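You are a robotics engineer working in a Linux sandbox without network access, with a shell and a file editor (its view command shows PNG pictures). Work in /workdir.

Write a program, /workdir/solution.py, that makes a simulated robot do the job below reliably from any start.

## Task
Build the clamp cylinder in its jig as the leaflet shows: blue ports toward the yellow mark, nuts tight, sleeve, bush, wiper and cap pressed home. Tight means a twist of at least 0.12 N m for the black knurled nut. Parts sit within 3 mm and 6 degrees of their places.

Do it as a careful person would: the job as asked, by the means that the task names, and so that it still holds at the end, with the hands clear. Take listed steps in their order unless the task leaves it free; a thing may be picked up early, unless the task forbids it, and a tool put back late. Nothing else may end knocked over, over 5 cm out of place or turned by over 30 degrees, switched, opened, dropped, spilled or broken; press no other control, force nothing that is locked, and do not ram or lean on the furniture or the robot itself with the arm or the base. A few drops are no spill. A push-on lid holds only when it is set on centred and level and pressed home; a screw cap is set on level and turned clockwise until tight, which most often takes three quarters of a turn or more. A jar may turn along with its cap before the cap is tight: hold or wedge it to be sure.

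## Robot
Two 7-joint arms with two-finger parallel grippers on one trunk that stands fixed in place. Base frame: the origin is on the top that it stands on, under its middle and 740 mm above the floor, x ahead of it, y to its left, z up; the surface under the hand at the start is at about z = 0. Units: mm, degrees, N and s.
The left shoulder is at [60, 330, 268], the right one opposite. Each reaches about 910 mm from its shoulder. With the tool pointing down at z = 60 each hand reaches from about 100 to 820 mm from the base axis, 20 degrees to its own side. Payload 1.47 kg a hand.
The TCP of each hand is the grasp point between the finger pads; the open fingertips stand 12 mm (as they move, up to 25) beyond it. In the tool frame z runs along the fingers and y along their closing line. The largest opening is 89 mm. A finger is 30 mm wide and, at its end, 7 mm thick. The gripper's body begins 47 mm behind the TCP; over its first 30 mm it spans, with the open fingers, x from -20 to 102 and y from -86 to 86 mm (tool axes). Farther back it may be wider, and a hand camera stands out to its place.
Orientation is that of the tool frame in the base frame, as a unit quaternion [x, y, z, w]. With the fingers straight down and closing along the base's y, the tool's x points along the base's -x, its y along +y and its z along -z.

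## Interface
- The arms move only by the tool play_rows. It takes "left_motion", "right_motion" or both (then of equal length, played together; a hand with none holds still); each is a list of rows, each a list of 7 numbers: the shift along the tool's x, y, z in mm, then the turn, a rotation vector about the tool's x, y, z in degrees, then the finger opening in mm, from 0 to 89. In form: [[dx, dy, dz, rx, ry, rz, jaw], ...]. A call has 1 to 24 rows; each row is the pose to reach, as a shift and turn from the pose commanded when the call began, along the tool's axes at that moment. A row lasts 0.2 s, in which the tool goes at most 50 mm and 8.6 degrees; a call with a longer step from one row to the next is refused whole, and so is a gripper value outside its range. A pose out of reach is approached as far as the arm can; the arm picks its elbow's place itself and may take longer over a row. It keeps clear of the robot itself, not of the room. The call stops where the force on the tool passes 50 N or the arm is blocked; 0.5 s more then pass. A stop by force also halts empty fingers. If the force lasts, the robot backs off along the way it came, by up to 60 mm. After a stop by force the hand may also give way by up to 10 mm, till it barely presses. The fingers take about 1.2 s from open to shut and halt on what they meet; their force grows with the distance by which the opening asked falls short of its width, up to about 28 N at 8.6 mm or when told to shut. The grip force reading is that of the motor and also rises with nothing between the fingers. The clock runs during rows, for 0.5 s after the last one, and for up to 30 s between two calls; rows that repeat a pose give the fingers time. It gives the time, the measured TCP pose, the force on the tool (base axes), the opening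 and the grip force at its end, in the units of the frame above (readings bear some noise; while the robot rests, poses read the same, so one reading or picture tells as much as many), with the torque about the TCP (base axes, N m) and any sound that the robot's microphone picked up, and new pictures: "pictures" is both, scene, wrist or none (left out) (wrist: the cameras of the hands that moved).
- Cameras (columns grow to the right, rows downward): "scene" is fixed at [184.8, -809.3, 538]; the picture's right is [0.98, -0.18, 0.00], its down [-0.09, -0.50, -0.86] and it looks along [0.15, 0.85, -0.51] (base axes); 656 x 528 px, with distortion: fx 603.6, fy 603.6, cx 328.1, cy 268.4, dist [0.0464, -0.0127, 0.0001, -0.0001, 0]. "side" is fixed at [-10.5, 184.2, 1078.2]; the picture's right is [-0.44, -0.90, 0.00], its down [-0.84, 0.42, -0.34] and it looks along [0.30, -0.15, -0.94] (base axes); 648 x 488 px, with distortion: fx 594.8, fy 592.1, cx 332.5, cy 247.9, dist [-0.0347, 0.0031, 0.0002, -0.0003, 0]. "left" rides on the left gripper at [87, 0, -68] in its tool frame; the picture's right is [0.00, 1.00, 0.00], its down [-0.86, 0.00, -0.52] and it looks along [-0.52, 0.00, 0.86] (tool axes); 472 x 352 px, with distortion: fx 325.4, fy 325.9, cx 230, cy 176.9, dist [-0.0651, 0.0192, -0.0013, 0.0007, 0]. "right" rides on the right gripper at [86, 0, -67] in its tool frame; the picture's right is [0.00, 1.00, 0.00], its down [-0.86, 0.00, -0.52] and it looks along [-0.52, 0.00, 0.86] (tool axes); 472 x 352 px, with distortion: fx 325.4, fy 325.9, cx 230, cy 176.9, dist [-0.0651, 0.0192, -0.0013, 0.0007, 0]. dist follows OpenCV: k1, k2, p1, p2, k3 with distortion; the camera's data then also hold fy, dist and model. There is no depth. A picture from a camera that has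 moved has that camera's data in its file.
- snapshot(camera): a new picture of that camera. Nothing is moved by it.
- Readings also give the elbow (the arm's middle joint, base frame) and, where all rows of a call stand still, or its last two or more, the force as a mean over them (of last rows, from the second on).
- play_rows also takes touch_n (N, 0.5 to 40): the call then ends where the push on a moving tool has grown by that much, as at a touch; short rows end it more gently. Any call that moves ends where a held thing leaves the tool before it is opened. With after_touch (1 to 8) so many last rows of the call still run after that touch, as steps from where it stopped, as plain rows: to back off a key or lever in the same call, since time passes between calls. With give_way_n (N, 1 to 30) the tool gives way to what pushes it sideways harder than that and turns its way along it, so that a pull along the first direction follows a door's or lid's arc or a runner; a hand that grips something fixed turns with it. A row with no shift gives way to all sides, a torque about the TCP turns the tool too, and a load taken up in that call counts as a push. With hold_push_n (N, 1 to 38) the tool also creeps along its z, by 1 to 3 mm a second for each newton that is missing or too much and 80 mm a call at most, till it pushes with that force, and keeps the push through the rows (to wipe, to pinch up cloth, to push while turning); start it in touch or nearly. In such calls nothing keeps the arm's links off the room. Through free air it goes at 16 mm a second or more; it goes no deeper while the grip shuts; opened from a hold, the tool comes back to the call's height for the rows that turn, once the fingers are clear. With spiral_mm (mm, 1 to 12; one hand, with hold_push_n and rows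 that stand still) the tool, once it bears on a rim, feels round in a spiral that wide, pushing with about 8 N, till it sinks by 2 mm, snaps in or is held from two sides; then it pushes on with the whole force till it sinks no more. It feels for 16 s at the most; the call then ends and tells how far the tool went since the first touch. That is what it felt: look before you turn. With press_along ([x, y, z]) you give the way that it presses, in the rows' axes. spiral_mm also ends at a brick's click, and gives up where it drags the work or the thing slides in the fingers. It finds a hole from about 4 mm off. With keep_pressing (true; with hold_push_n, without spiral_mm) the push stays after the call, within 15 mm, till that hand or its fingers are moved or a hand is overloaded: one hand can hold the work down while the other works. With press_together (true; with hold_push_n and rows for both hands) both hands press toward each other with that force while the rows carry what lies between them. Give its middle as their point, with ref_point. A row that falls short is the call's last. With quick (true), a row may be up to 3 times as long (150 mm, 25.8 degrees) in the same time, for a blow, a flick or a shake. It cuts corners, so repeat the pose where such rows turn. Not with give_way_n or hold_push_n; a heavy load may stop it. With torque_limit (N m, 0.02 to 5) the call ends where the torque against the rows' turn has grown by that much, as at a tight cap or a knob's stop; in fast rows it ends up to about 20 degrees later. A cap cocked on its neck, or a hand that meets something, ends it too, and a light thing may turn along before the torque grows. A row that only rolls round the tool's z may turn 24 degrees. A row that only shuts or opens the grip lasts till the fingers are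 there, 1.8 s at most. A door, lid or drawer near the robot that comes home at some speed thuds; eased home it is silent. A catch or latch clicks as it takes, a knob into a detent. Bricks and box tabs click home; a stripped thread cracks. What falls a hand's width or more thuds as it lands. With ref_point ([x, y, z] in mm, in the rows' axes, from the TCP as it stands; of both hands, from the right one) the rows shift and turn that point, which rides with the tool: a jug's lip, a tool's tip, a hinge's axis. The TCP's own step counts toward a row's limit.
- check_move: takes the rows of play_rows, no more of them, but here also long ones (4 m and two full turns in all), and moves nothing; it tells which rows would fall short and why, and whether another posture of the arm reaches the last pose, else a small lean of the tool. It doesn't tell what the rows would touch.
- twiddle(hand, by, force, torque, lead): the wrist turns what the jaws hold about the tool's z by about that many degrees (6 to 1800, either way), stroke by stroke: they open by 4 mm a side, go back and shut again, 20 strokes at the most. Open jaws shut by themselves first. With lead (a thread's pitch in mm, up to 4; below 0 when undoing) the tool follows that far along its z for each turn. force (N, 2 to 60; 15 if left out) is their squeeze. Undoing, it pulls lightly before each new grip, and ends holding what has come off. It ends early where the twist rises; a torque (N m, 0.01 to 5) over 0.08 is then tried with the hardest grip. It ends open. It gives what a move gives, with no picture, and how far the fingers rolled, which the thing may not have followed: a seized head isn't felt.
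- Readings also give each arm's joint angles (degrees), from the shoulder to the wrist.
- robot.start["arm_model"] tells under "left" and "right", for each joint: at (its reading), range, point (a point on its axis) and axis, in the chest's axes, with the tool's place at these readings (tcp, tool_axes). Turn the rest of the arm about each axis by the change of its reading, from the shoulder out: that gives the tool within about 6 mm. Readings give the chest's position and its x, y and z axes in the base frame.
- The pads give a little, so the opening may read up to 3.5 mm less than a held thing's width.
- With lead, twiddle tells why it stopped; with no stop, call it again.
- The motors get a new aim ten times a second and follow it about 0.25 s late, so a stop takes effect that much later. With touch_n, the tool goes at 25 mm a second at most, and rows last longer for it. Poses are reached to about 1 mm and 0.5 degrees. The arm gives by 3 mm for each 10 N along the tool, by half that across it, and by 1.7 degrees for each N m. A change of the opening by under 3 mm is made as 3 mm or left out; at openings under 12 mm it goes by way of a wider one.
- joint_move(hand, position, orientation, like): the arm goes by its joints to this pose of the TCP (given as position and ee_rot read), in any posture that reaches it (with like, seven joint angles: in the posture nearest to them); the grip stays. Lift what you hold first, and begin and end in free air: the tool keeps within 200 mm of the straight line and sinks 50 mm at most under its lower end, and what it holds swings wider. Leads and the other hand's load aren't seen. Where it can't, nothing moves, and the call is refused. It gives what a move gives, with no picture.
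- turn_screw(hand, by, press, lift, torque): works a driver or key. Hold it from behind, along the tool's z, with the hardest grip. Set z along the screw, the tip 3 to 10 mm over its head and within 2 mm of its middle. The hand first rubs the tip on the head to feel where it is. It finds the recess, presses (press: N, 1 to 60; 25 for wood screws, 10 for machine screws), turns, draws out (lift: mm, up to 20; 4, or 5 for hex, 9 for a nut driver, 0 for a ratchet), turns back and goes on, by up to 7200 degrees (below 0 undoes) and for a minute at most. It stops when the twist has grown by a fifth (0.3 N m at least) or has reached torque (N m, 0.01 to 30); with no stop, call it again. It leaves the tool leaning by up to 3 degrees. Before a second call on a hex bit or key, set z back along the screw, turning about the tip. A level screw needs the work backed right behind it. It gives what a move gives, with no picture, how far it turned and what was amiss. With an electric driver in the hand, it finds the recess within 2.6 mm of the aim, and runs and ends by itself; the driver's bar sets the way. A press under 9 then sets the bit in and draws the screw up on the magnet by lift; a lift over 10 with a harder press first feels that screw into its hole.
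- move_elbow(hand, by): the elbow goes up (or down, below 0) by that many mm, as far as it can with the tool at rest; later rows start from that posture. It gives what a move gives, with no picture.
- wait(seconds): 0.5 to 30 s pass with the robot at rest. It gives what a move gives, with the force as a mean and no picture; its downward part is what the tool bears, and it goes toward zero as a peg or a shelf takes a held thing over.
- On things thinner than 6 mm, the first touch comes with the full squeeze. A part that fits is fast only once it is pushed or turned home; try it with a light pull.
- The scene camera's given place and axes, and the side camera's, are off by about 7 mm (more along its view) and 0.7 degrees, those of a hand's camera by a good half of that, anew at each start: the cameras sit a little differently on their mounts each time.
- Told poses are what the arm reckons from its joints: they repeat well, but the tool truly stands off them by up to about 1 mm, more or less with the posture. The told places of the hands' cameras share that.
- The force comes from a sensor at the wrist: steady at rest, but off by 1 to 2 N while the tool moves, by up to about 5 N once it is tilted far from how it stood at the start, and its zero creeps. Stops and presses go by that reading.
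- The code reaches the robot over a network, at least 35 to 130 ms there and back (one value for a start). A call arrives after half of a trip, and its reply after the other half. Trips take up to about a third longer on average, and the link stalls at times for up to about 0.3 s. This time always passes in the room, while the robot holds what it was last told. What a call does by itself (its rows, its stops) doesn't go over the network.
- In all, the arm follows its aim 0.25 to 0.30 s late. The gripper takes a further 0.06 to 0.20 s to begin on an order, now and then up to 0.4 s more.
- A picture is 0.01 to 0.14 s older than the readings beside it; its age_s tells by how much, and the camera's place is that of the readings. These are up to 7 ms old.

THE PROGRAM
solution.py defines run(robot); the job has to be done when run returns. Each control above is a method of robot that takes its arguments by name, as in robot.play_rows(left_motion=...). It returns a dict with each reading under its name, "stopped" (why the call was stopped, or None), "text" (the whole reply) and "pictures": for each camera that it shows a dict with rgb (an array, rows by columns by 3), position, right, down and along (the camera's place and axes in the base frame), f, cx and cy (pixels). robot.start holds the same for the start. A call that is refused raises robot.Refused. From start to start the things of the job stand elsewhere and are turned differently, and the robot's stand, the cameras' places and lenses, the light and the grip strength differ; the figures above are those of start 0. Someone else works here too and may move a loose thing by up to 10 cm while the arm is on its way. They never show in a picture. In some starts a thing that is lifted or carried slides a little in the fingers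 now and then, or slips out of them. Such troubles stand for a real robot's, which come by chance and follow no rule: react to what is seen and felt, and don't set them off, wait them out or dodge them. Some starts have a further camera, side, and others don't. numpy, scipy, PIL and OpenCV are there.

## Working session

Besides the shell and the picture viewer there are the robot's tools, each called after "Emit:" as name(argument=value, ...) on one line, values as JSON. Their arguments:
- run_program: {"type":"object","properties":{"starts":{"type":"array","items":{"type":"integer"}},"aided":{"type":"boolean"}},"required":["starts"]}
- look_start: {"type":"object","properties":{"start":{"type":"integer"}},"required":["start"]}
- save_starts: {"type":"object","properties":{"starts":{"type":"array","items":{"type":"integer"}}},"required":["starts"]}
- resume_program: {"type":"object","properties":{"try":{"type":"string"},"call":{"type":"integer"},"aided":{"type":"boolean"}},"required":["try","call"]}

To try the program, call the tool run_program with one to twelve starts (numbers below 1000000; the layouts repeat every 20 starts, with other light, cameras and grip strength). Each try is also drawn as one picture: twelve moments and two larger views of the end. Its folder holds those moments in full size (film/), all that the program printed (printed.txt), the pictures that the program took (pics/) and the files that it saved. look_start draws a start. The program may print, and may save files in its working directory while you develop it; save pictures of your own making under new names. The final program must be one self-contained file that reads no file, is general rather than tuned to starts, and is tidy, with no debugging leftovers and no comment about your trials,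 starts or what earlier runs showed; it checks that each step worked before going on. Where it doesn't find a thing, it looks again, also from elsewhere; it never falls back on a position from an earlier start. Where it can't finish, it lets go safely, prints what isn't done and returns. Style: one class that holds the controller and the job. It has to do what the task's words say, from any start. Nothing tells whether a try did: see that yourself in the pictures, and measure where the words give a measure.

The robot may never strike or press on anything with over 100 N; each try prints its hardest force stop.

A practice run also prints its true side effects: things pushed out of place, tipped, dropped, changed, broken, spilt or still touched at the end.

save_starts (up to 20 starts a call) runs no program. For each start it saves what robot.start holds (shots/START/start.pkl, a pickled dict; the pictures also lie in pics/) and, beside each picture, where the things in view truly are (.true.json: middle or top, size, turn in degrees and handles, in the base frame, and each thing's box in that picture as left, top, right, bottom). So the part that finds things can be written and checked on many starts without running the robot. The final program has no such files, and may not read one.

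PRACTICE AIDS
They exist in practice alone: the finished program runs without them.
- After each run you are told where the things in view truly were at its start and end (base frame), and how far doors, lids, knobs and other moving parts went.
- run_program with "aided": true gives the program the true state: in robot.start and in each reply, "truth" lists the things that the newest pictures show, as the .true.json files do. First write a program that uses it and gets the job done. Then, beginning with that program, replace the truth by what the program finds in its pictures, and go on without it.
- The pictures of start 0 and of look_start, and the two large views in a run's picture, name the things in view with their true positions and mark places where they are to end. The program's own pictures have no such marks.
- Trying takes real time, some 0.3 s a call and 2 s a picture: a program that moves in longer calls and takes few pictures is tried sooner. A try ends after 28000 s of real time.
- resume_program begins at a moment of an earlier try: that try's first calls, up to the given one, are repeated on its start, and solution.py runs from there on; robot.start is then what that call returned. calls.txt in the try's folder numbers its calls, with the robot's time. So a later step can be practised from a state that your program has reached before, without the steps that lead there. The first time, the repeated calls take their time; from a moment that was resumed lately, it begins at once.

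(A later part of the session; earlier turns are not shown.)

```bash
cd /workdir && ls && wc -l src/*.py && cat src/10_head.py src/20_geometry.py src/30_camera.py
```

```text
__pycache__
build.py
data
devaid.py
devlib.py
pics
runs
shots
solution.py
src
start0
tmp
work.py
   28 src/10_head.py
  106 src/20_geometry.py
  207 src/30_camera.py
   32 src/35_fit.py
   96 src/40_jig.py
  377 src/45_parts.py
  209 src/50_planning.py
  263 src/60_class.py
  491 src/70_job.py
 1809 total
"""Builds the clamp cylinder in its jig, in the order of the leaflet.

Lengths are in mm, angles in degrees, forces in N, all in the robot's base frame.
"""
import itertools
import math
from types import SimpleNamespace

import cv2
import numpy as np
from scipy import ndimage
from scipy.optimize import least_squares
from scipy.spatial.transform import Rotation

HANDS = ("left", "right")
UP = np.array([0.0, 0.0, 1.0])
OPEN = 89.0
WOOD = np.array([165.0, 125.0, 80.0])  # pictures are balanced so that the bench has this colour
CAMERA_PLACE = np.array([87.0, 0.0, -68.0])  # in the tool frame
CAMERA_AIM = np.array([-0.46, 0.0, 0.888])  # a line of sight that passes clear of the fingers

# Contrasts: weights on red, green and blue that rise from outside a shape to inside it.
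DARKER, LIGHTER, GREYER = (-0.33, -0.33, -0.33), (0.33, 0.33, 0.33), (-0.485, 0.0, 1.0)

JIG_TOP = 10.0
TRAY_TOP = 18.0


# ---------------------------------------------------------------- geometry

def wrap(angle, period=360.0):
    return (angle + period / 2) % period - period / 2


def unit(vector):
    return np.asarray(vector, float) / np.linalg.norm(vector, axis=-1, keepdims=True)


def heading(angle):
    return np.array([math.cos(math.radians(angle)), math.sin(math.radians(angle)), 0.0])


def bearing(vector):
    return math.degrees(math.atan2(vector[1], vector[0]))


def turn_z(angle):
    return Rotation.from_euler("z", angle, degrees=True).as_matrix()


def at_height(point, z):
    return np.array([point[0], point[1], z], float)


def apart(a, b):
    """Distance between two points, seen from above."""
    return math.hypot(a[0] - b[0], a[1] - b[1])


def tool_axes(yaw, lean=0.0):
    """Tool frame with the camera facing `yaw`; a positive lean raises the camera."""
    return turn_z(yaw) @ Rotation.from_euler("y", 180 + lean, degrees=True).as_matrix()


def finger_reach(opening):
    """How far the fingertips stand beyond the TCP: they swing on 55 mm links."""
    return math.sqrt(55.0 ** 2 - ((opening - 18.0) / 2) ** 2) - 29.7


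def box(xs, ys, zs):
    return np.array([[x, y, z] for x in xs for y in ys for z in zs], float)


def circle(radius, z=0.0, count=48):
    angles = np.arange(count) * 2 * np.pi / count
    return np.c_[radius * np.cos(angles), radius * np.sin(angles), np.full(count, z)]


def cylinder(radius, low, high, count=48):
    return np.vstack([circle(radius, low, count), circle(radius, high, count)])


# ---------------------------------------------------------------- arm kinematics

def forward_kinematics(arm, angles):
    """Joint places, joint axes, TCP and tool axes for each row of joint angles."""
    turn, shift = np.tile(np.eye(3), (len(angles), 1, 1)), np.tile(arm.chest, (len(angles), 1))
    places, axes = [], []
    for k, (point, axis) in enumerate(zip(arm.point, arm.axis)):
        places.append(turn @ point + shift)
        axes.append(turn @ axis)
        step = Rotation.from_rotvec(np.outer(angles[:, k] - arm.at[k], axis), degrees=True)
        turn = turn @ step.as_matrix()
        shift = places[-1] - turn @ point
    return np.stack(places, 1), np.stack(axes, 1), turn @ arm.tcp + shift, turn @ arm.tool


def posture_cost(arm, angles):
    """Cost and its gradient: the elbow likes to be up, and every joint off its stops."""
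    weights = np.array([0, 0, 1, 0, 0.3, 0, 0.1]) / 90.0 ** 2
    low = np.maximum(arm.range[:, 0] + 25 - angles, 0) / 15
    high = np.maximum(angles - arm.range[:, 1] + 25, 0) / 15
    cost = (weights * angles ** 2 + low ** 2 + high ** 2).sum(1)
    return cost, 2 * weights * angles + 2 * (high - low) / 15


def inverse_kinematics(arm, positions, frames, seeds=None):
    """Joint angles for each pose, their cost (inf where out of reach) and the joints' places."""
    if seeds is None:
        sense = arm.axis[0, 2]
        out = positions - 200 * frames[:, :, 2] - arm.point[0]
        azimuth = np.degrees(np.arctan2(out[:, 1], out[:, 0]))
        yaw = np.degrees(np.arctan2(-frames[:, 0, 1], frames[:, 1, 1]))
        seeds = np.tile([0.0, 5, 0, 110, 0, 70, 0], (len(positions), 1))
        seeds[:, 0] = sense * azimuth
        seeds[:, 6] = np.clip(wrap(sense * (azimuth - yaw) - 180), -160, 160)
    angles = np.array(seeds, float)
    for step in range(41):
        places, axes, tcp, tool = forward_kinematics(arm, angles)
        twist = Rotation.from_matrix(frames @ tool.transpose(0, 2, 1)).as_rotvec()
        error = np.c_[(positions - tcp) / 250, twist]
        if step == 40:
            break
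        jacobian = np.concatenate([np.cross(axes, tcp[:, None] - places) / 250, axes], 2)
        normal = jacobian.transpose(0, 2, 1) @ jacobian + 2e-3 * np.eye(6)
        drift = np.clip(-posture_cost(arm, angles)[1] * (8.0 if step < 32 else 0.0), -0.15, 0.15)
        wanted = error - np.einsum("nji,nj->ni", jacobian, drift)
        change = np.degrees(drift + (jacobian @ np.linalg.solve(normal, wanted[..., None]))[..., 0])
        change *= np.minimum(1, 20 / (np.abs(change).max(1, keepdims=True) + 1e-9))
        angles = np.clip(angles + change, arm.range[:, 0] + 3, arm.range[:, 1] - 3)
    cost = np.where(np.linalg.norm(error, axis=1) < 0.004, posture_cost(arm, angles)[0], np.inf)
    return angles, cost, places


# ---------------------------------------------------------------- cameras

def make_view(picture, camera):
    left, _, right = np.linalg.svd([picture["right"], picture["down"], picture["along"]])
    origin, axes = np.array(picture["position"], float), left @ right
    return Record(camera=camera, image=picture["rgb"].astype(np.float32), origin=origin, axes=axes,
                  told_origin=origin, told_axes=axes,
                  focal=np.array([picture["f"], picture.get("fy", picture["f"])]),
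                  centre=np.array([picture["cx"], picture["cy"]]),
                  distortion=np.array(picture.get("dist", np.zeros(5)), float))


def remount(view, mount):
    """Corrects a view by its camera's mounting error: a shift, and a turn in mm at 200 mm."""
    view.origin = view.told_origin + mount[:3] @ view.told_axes
    view.axes = Rotation.from_rotvec(mount[3:6] / 200).as_matrix() @ view.told_axes


def project(view, points):
    local = (np.asarray(points, float) - view.origin) @ view.axes.T
    depth = np.maximum(local[..., 2], 1e-3)
    x, y = np.clip(local[..., 0] / depth, -1.5, 1.5), np.clip(local[..., 1] / depth, -1.5, 1.5)
    k1, k2, p1, p2, k3 = view.distortion
    r = x * x + y * y
    gain = 1 + r * (k1 + r * (k2 + r * k3))
    bent = [x * gain + 2 * p1 * x * y + p2 * (r + 2 * x * x),
            y * gain + p1 * (r + 2 * y * y) + 2 * p2 * x * y]
    return np.stack(bent, -1) * view.focal + view.centre


def back_project(view, pixels, z):
    """The points at height z that the pixels show."""
    plain = (np.asarray(pixels, float).reshape(-1, 1, 2) - view.centre) / view.focal
    plain = cv2.undistortPoints(plain, np.eye(3), view.distortion).reshape(-1, 2)
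    rays = np.c_[plain, np.ones(len(plain))] @ view.axes
    return view.origin + rays * ((z - view.origin[2]) / np.minimum(rays[:, 2], -1e-3))[:, None]


def in_picture(view, pixels, margin=3):
    size = np.array(view.image.shape[1::-1])
    return np.all((pixels > margin) & (pixels < size - 1 - margin), axis=-1)


def sample(image, pixels):
    flat = pixels.reshape(-1, 2).astype(np.float32)
    flat = np.pad(flat, ((0, -len(flat) % 256 or 256), (0, 0))).reshape(-1, 256, 2)
    values = cv2.remap(image, flat, None, cv2.INTER_LINEAR, borderMode=cv2.BORDER_REPLICATE)
    values = values.reshape(-1, *image.shape[2:])[:pixels.size // 2]
    return values.reshape(pixels.shape[:-1] + image.shape[2:])


def tones(colours):
    """Redness, blueness and lightness as log ratios; the bench has about 0.27, -0.43 and 0."""
    r, g, b = np.moveaxis(np.log(np.maximum(colours, 0) + 4), -1, 0)
    return r - g, b - g, np.log(np.maximum(colours, 0).max(-1) + 4) - math.log(WOOD[0] + 4)


def bench_colour(view):
    """The bench's colour as this camera sees it, or None where it hardly shows."""
    grid = box(np.arange(50, 750, 10), np.arange(-700, 700, 10), [0])
    pixels = project(view, grid)
    colours = sample(view.image, pixels[in_picture(view, pixels)])
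    red, blue, _ = tones(colours)
    wooden = (red > 0.1) & (red < 0.6) & (blue > -0.8) & (blue < -0.2) & (red - blue > 0.5)
    return np.median(colours[wooden], axis=0) if wooden.sum() > 100 else None


def ramp(value, start, end):
    return np.clip((value - start) / (end - start), 0, 1)


def likeness(colours, name):
    """How well colours fit a colour's name, from 0 to 1."""
    red, blue, light = tones(colours)
    neutral = ramp(blue - red, -0.48, -0.28) * ramp(blue - red, 0.3, 0.12) * ramp(red, -0.2, -0.1)
    return {
        "wood": lambda: ramp(blue - red, -0.35, -0.48) * ramp(red, 0.45, 0.36) * ramp(blue, -0.62, -0.5),
        "grey": lambda: neutral * ramp(light, -1.05, -0.8),
        "white": lambda: neutral * ramp(light, -0.25, 0),
        "dark": lambda: ramp(light, -0.7, -1.05) * ramp(np.abs(red) + np.abs(blue), 0.55, 0.35),
        "shadow": lambda: ramp(light, -0.45, -0.9),
        "blue": lambda: ramp(blue, 0.05, 0.25) * ramp(red, 0.1, -0.1),
        "green": lambda: ramp(red, -0.1, -0.3) * ramp(blue, 0, -0.2),
        "brass": lambda: ramp(blue, -0.5, -0.7) * ramp(red, 0.48, 0.36),
        "bronze": lambda: ramp(red, 0.33, 0.48) * ramp(blue, -0.22, -0.36),
        "red": lambda: ramp(red, 0.6, 0.85) * ramp(blue, -0.4, -0.28),
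        "yellow": lambda: ramp(blue, -0.7, -0.9) * ramp(np.abs(red - 0.22), 0.33, 0.23) * (light > -0.9),
        "maroon": lambda: ramp(np.abs(red - 0.62), 0.42, 0.32) * (blue > -0.25) * (np.abs(light + 0.75) < 0.65),
        "cream": lambda: ramp(red, 0.3, 0.2) * ramp(light, -0.6, -0.4),
    }[name]().astype(np.float32)


def blobs(mask, least):
    """The pixels of each connected patch of a mask."""
    count, labels, stats, _ = cv2.connectedComponentsWithStats(mask.astype(np.uint8))
    found = []
    for k in range(1, count):
        left, top, width, height, area = stats[k]
        if area >= least:
            rows, columns = np.nonzero(labels[top:top + height, left:left + width] == k)
            found.append(np.c_[columns + left, rows + top].astype(float))
    return found


# ---------------------------------------------------------------- fitting shapes to edges

def outline(view, corners, gap=3.0):
    """Points along the silhouette of a convex body, with their outward normals in the picture.

    Each point is given as (corner, next corner, share of the way between them).
    """
    pixels = project(view, corners)
    first = cv2.convexHull(pixels.astype(np.float32), returnPoints=False).ravel()
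    second = np.roll(first, -1)
    sides = pixels[second] - pixels[first]
    lengths = np.linalg.norm(sides, axis=1) + 1e-9
    ends = np.r_[0, np.cumsum(lengths)]
    along = np.arange(gap / 2, ends[-1], gap)
    side = np.searchsorted(ends, along) - 1
    normals = np.c_[sides[:, 1], -sides[:, 0]] / lengths[:, None]
    normals *= np.sign(np.sum(normals * (pixels[first] - pixels.mean(0))))
    return first[side], second[side], (along - ends[side]) / lengths[side], normals[side]


def find_edges(view, pixels, normals, contrast, reach):
    """Offset and strength of the best edge along each normal.

    `contrast` weighs the colour inside against that outside; None takes any change.
    """
    steps = np.arange(-reach - 1.5, reach + 1.6, 0.5)
    profile = sample(view.image, pixels[:, None] + steps[:, None] * normals[:, None])
    change = (profile[:, :-4] + profile[:, 1:-3] - profile[:, 3:-1] - profile[:, 4:]) / 2
    change = np.linalg.norm(change, axis=2) / 1.7 if contrast is None else change @ np.array(contrast)
    steps = steps[2:-2]
    best = np.argmax((change * (1 - 0.4 * (steps / reach) ** 2))[:, 1:-1], axis=1) + 1
    before, peak, after = (change[np.arange(len(best)), best + k] for k in (-1, 0, 1))
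    fine = np.clip(0.5 * (before - after) / np.minimum(before - 2 * peak + after, -1e-6), -1, 1)
    is_peak = (peak >= before - 1) & (peak >= after - 1)
    return steps[best] + 0.5 * fine, np.where(is_peak, peak, 0)


def match_edges(view, bodies, reach, least=8.0, gap=2.5, ignore_fingers=True):
    """Pairs the outlines of (corners, contrast) bodies with the picture's edges near them."""
    columns, base, seen = [], 0, 0
    for corners, contrast in bodies:
        first, second, share, normals = outline(view, corners, gap)
        pixels = project(view, corners[first] + share[:, None] * (corners[second] - corners[first]))
        visible = in_picture(view, pixels)
        if ignore_fingers:
            visible &= sample(view.blocked, pixels) == 0
        offsets, strengths = find_edges(view, pixels, normals, contrast, reach)
        keep = visible & (strengths > least)
        columns.append([a[keep] for a in (first + base, second + base, share, normals,
                                          pixels + offsets[:, None] * normals, strengths)])
        base, seen = base + len(corners), seen + visible.sum()
    first, second, share, normals, targets, strengths = map(np.concatenate, zip(*columns))
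    return Record(first=first, second=second, share=share[:, None], normals=normals, targets=targets,
                  strengths=strengths, seen=seen)


def edge_errors(view, bodies, match):
    corners = np.vstack([corners for corners, _ in bodies])
    points = corners[match.first] + match.share * (corners[match.second] - corners[match.first])
    return np.sum((project(view, points) - match.targets) * match.normals, axis=1)


def placed(bodies, position, axes):
    return [(corners @ axes.T + position, contrast) for corners, contrast in bodies]


def soften(errors, scale):
    """Errors whose squares add up to a loss that gives little weight to outliers."""
    return np.sign(errors) * scale * np.sqrt(np.log1p((errors / scale) ** 2))


# ---------------------------------------------------------------- the fingers in a hand's pictures

def finger_bodies(opening):
    """The fingers' silhouettes in the tool frame."""
    pad, tip = opening / 2, finger_reach(opening)
    corners = np.array([[-13.4, pad, tip - 22], [-13.4, pad, tip - 2.9], [13.4, pad, tip - 2.9],
                        [15, pad + 1.8, tip - 2], [15, pad + 8.2, tip - 2], [15, pad + 8.2, tip - 11]])
    return [(corners * [1, side, 1], DARKER) for side in (-1, 1)]


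def finger_mask(view):
    """Where the fingers hide the scene."""
    mask = np.zeros(view.image.shape[:2], np.uint8)
    if view.camera in HANDS:
        pad, tip = view.opening / 2, finger_reach(view.opening)
        finger = np.vstack([box((-15.5, 16), (pad - 1, pad + 8.5), [tip + 0.5]),
                            box((-15.5, 16), (pad - 1, pad + 15), [tip - 30]),
                            box((-15.5, 16), (pad - 3, pad + 30), [tip - 60])])
        for side in (-1, 1):
            pixels = project(view, finger * [1, side, 1] @ view.tool[1].T + view.tool[0])
            cv2.fillConvexPoly(mask, cv2.convexHull(pixels.round().astype(np.int32)), 255)
    return mask


def in_tool_frame(view):
    """The same view with the tool as its frame."""
    position, axes = view.tool
    return Record(**{**vars(view), "origin": axes.T @ (view.origin - position), "axes": view.axes @ axes,
                     "told_origin": CAMERA_PLACE, "told_axes": view.told_axes @ axes,
                     "tool": (np.zeros(3), np.eye(3))})
```

```bash
cd /workdir && cat src/35_fit.py src/40_jig.py
```

```text
def fit(views, bodies, position, axes, spread, reaches=(6, 3, 2), least=8.0):
    """The pose at which the bodies' outlines best match the pictures' edges.

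    `spread` tells how far the guess may be off: along x, y and z, and in turns about them.
    """
    spread = np.maximum(np.array(spread, float), 1e-3)

    def pose(x):
        return position + x[:3], Rotation.from_rotvec(x[3:], degrees=True).as_matrix() @ axes

    def errors(x, matches, scale):
        shape = placed(bodies, *pose(x * spread))
        return np.concatenate([soften(edge_errors(view, shape, match), scale)
                               for view, match in zip(views, matches)] + [x])

    x = np.zeros(6)
    for reach in reaches:
        matches = [match_edges(view, placed(bodies, *pose(x * spread)), reach, least) for view in views]
        x = least_squares(errors, x, args=(matches, max(0.5, reach / 5)), max_nfev=6).x
    shape = placed(bodies, *pose(x * spread))
    close = sum(np.sum(np.abs(edge_errors(view, shape, match)) < 0.9) for view, match in zip(views, matches))
    seen = sum(match.seen for match in matches)
    position, axes = pose(x * spread)
    return Record(position=position, axes=axes, match=close / (seen + 5), seen=seen,
                  tilt=math.degrees(math.acos(np.clip(axes[2, 2], -1, 1))))


def turned(*profile, count=40):
    """A convex body of revolution from (radius, height) pairs."""
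    return np.vstack([circle(radius, z, count) for radius, z in profile])


# ---------------------------------------------------------------- the jig

def jig_bodies():
    """Convex pieces of the jig round its middle, the label toward -x, each with its contrast."""
    bodies = [(box((-75, 60), (-70, 70), (0, JIG_TOP)), DARKER),
              (box((-70.5, -48.5), (-35, 35), (JIG_TOP, JIG_TOP + 0.2)), (0.4, 0.6, 0))]
    profile = ((29.6, JIG_TOP), (40, JIG_TOP), (40, 22), (31.5, 22), (29.6, 17))
    for quarter in range(4):
        for side in (-18.1, 18.1):
            block = np.array([[x, side + y, z] for x, z in profile for y in (-6.6, 6.6)])
            bodies.append((block @ turn_z(90 * quarter).T, (0, 0.6, 0.4)))
    return bodies


def jig_likeness(view, middle, yaw):
    """The share of the jig's colour pattern that a view shows at this place."""
    blocks = np.array([body[body[:, 2] == 22].mean(0) for body, _ in jig_bodies()[2:]])
    plate = np.vstack([box((-60, -25, 0, 25), (-60, 60), [JIG_TOP]), box([52], (-30, 0, 30), [JIG_TOP]),
                       box((-12, 0, 12), (-12, 0, 12), [JIG_TOP])])
    label = box((-67.5, -51.5), (-30, -15, 0, 15, 30), [JIG_TOP])
    shares = []
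    for points, colour in ((blocks, "cream"), (plate, "maroon"), (label, "yellow")):
        pixels = project(view, points @ turn_z(yaw).T + at_height(middle, 0))
        shares.append(np.mean(likeness(sample(view.image, pixels), colour) * in_picture(view, pixels)))
    return 0.3 * shares[0] + 0.5 * shares[1] + 0.2 * shares[2]


def spot_jig(view):
    """(likeness, middle, yaw) of the best match of the jig in a view, found from its label."""
    best = (0.0, None, None)
    yellow = cv2.morphologyEx(likeness(view.image, "yellow"), cv2.MORPH_CLOSE, np.ones((3, 3), np.uint8))
    for pixels in blobs(yellow > 0.5, 25):
        points = back_project(view, pixels, JIG_TOP)[:, :2]
        centre, size, angle = cv2.minAreaRect(points.astype(np.float32))
        if not (45 < max(size) < 90 and 12 < min(size) < 40 and np.hypot(*centre) < 1000):
            continue
        across = angle + (90 if size[0] > size[1] else 0)
        for yaw in across + np.array([-4, 0, 4, 176, 180, 184]):
            middle = at_height(centre, 0) + 59.5 * heading(yaw)
            best = max(best, (jig_likeness(view, middle, yaw), middle, wrap(yaw)), key=lambda b: b[0])
    return best


def jig_edges(view, jig):
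    """The jig's edges in one view, found round its rough place; None where it hardly shows."""
    tops = np.vstack([box((32.5, 39), (side - 5, side, side + 5), [22]) @ turn_z(90 * quarter).T
                      for quarter in range(4) for side in (-18.1, 18.1)])
    middles = jig.middle + box(np.arange(-20, 21, 2), np.arange(-20, 21, 2), [0])
    guesses = []
    for yaw in jig.yaw + np.arange(-6, 7, 2):
        green = sample(view.image, project(view, middles[:, None] + tops @ turn_z(yaw).T))[..., 1].mean(1)
        guesses.append((green.max(), middles[green.argmax()], yaw))
    _, middle, yaw = max(guesses, key=lambda guess: guess[0])
    if jig_likeness(view, middle, yaw) < 0.6:
        return None
    found = fit([view], jig_bodies(), middle, turn_z(yaw), (3, 3, 8, 1, 1, 2), (5, 3, 2), 12)
    if found.match < 0.45:
        return None
    return match_edges(view, placed(jig_bodies(), found.position, found.axes), 2, 12)


def calibrate(views, jig):
    """A hand camera's mounting error and the jig's place, from the edges of the jig and the fingers."""
    hand_views = [in_tool_frame(view) for view in views[:6]]
    sightings = [(view, jig_edges(view, jig)) for view in views]
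    jig_views = [view for view, edges in sightings if edges]
    if len(jig_views) < 2:
        raise Unfinished("the jig could not be measured")
    fingers, pieces = finger_bodies(views[0].opening), jig_bodies()
    guess = np.r_[np.zeros(6), jig.middle[:2], jig.yaw, np.zeros(3 * len(jig_views))]
    spread = np.r_[5, 5, 8, 1.5, 1.5, 1.5, 20, 20, 20, np.full(3 * len(jig_views), 0.5)]

    def arrange(x):
        for view in hand_views + jig_views:
            remount(view, x)
        for view, stray in zip(jig_views, x[9:].reshape(-1, 3)):
            view.origin = view.origin + stray
        bodies = placed(pieces, at_height(x[6:8], 0), turn_z(x[8]))
        return [(view, bodies) for view in jig_views] + [(view, fingers) for view in hand_views]

    def errors(x, matches, scale):
        edges = [soften(edge_errors(view, bodies, match), scale) * 12 / math.sqrt(len(match.first) + 20)
                 for (view, bodies), match in zip(arrange(x), matches)]
        return np.concatenate(edges + [(x - guess) / spread])

    jig_matches = [edges for _, edges in sightings if edges]
    x = least_squares(errors, guess, args=(jig_matches, 10.0), max_nfev=8).x
    for reach in (16, 8, 4, 2, 2):
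        arrange(x)
        matches = [match_edges(view, fingers, reach, 20, ignore_fingers=False) for view in hand_views]
        x = least_squares(errors, x, args=(jig_matches + matches, max(0.4, reach / 6)), max_nfev=8).x
    for view in views:
        remount(view, x)
    return x[:6], at_height(x[6:8], 0), x[8]
```

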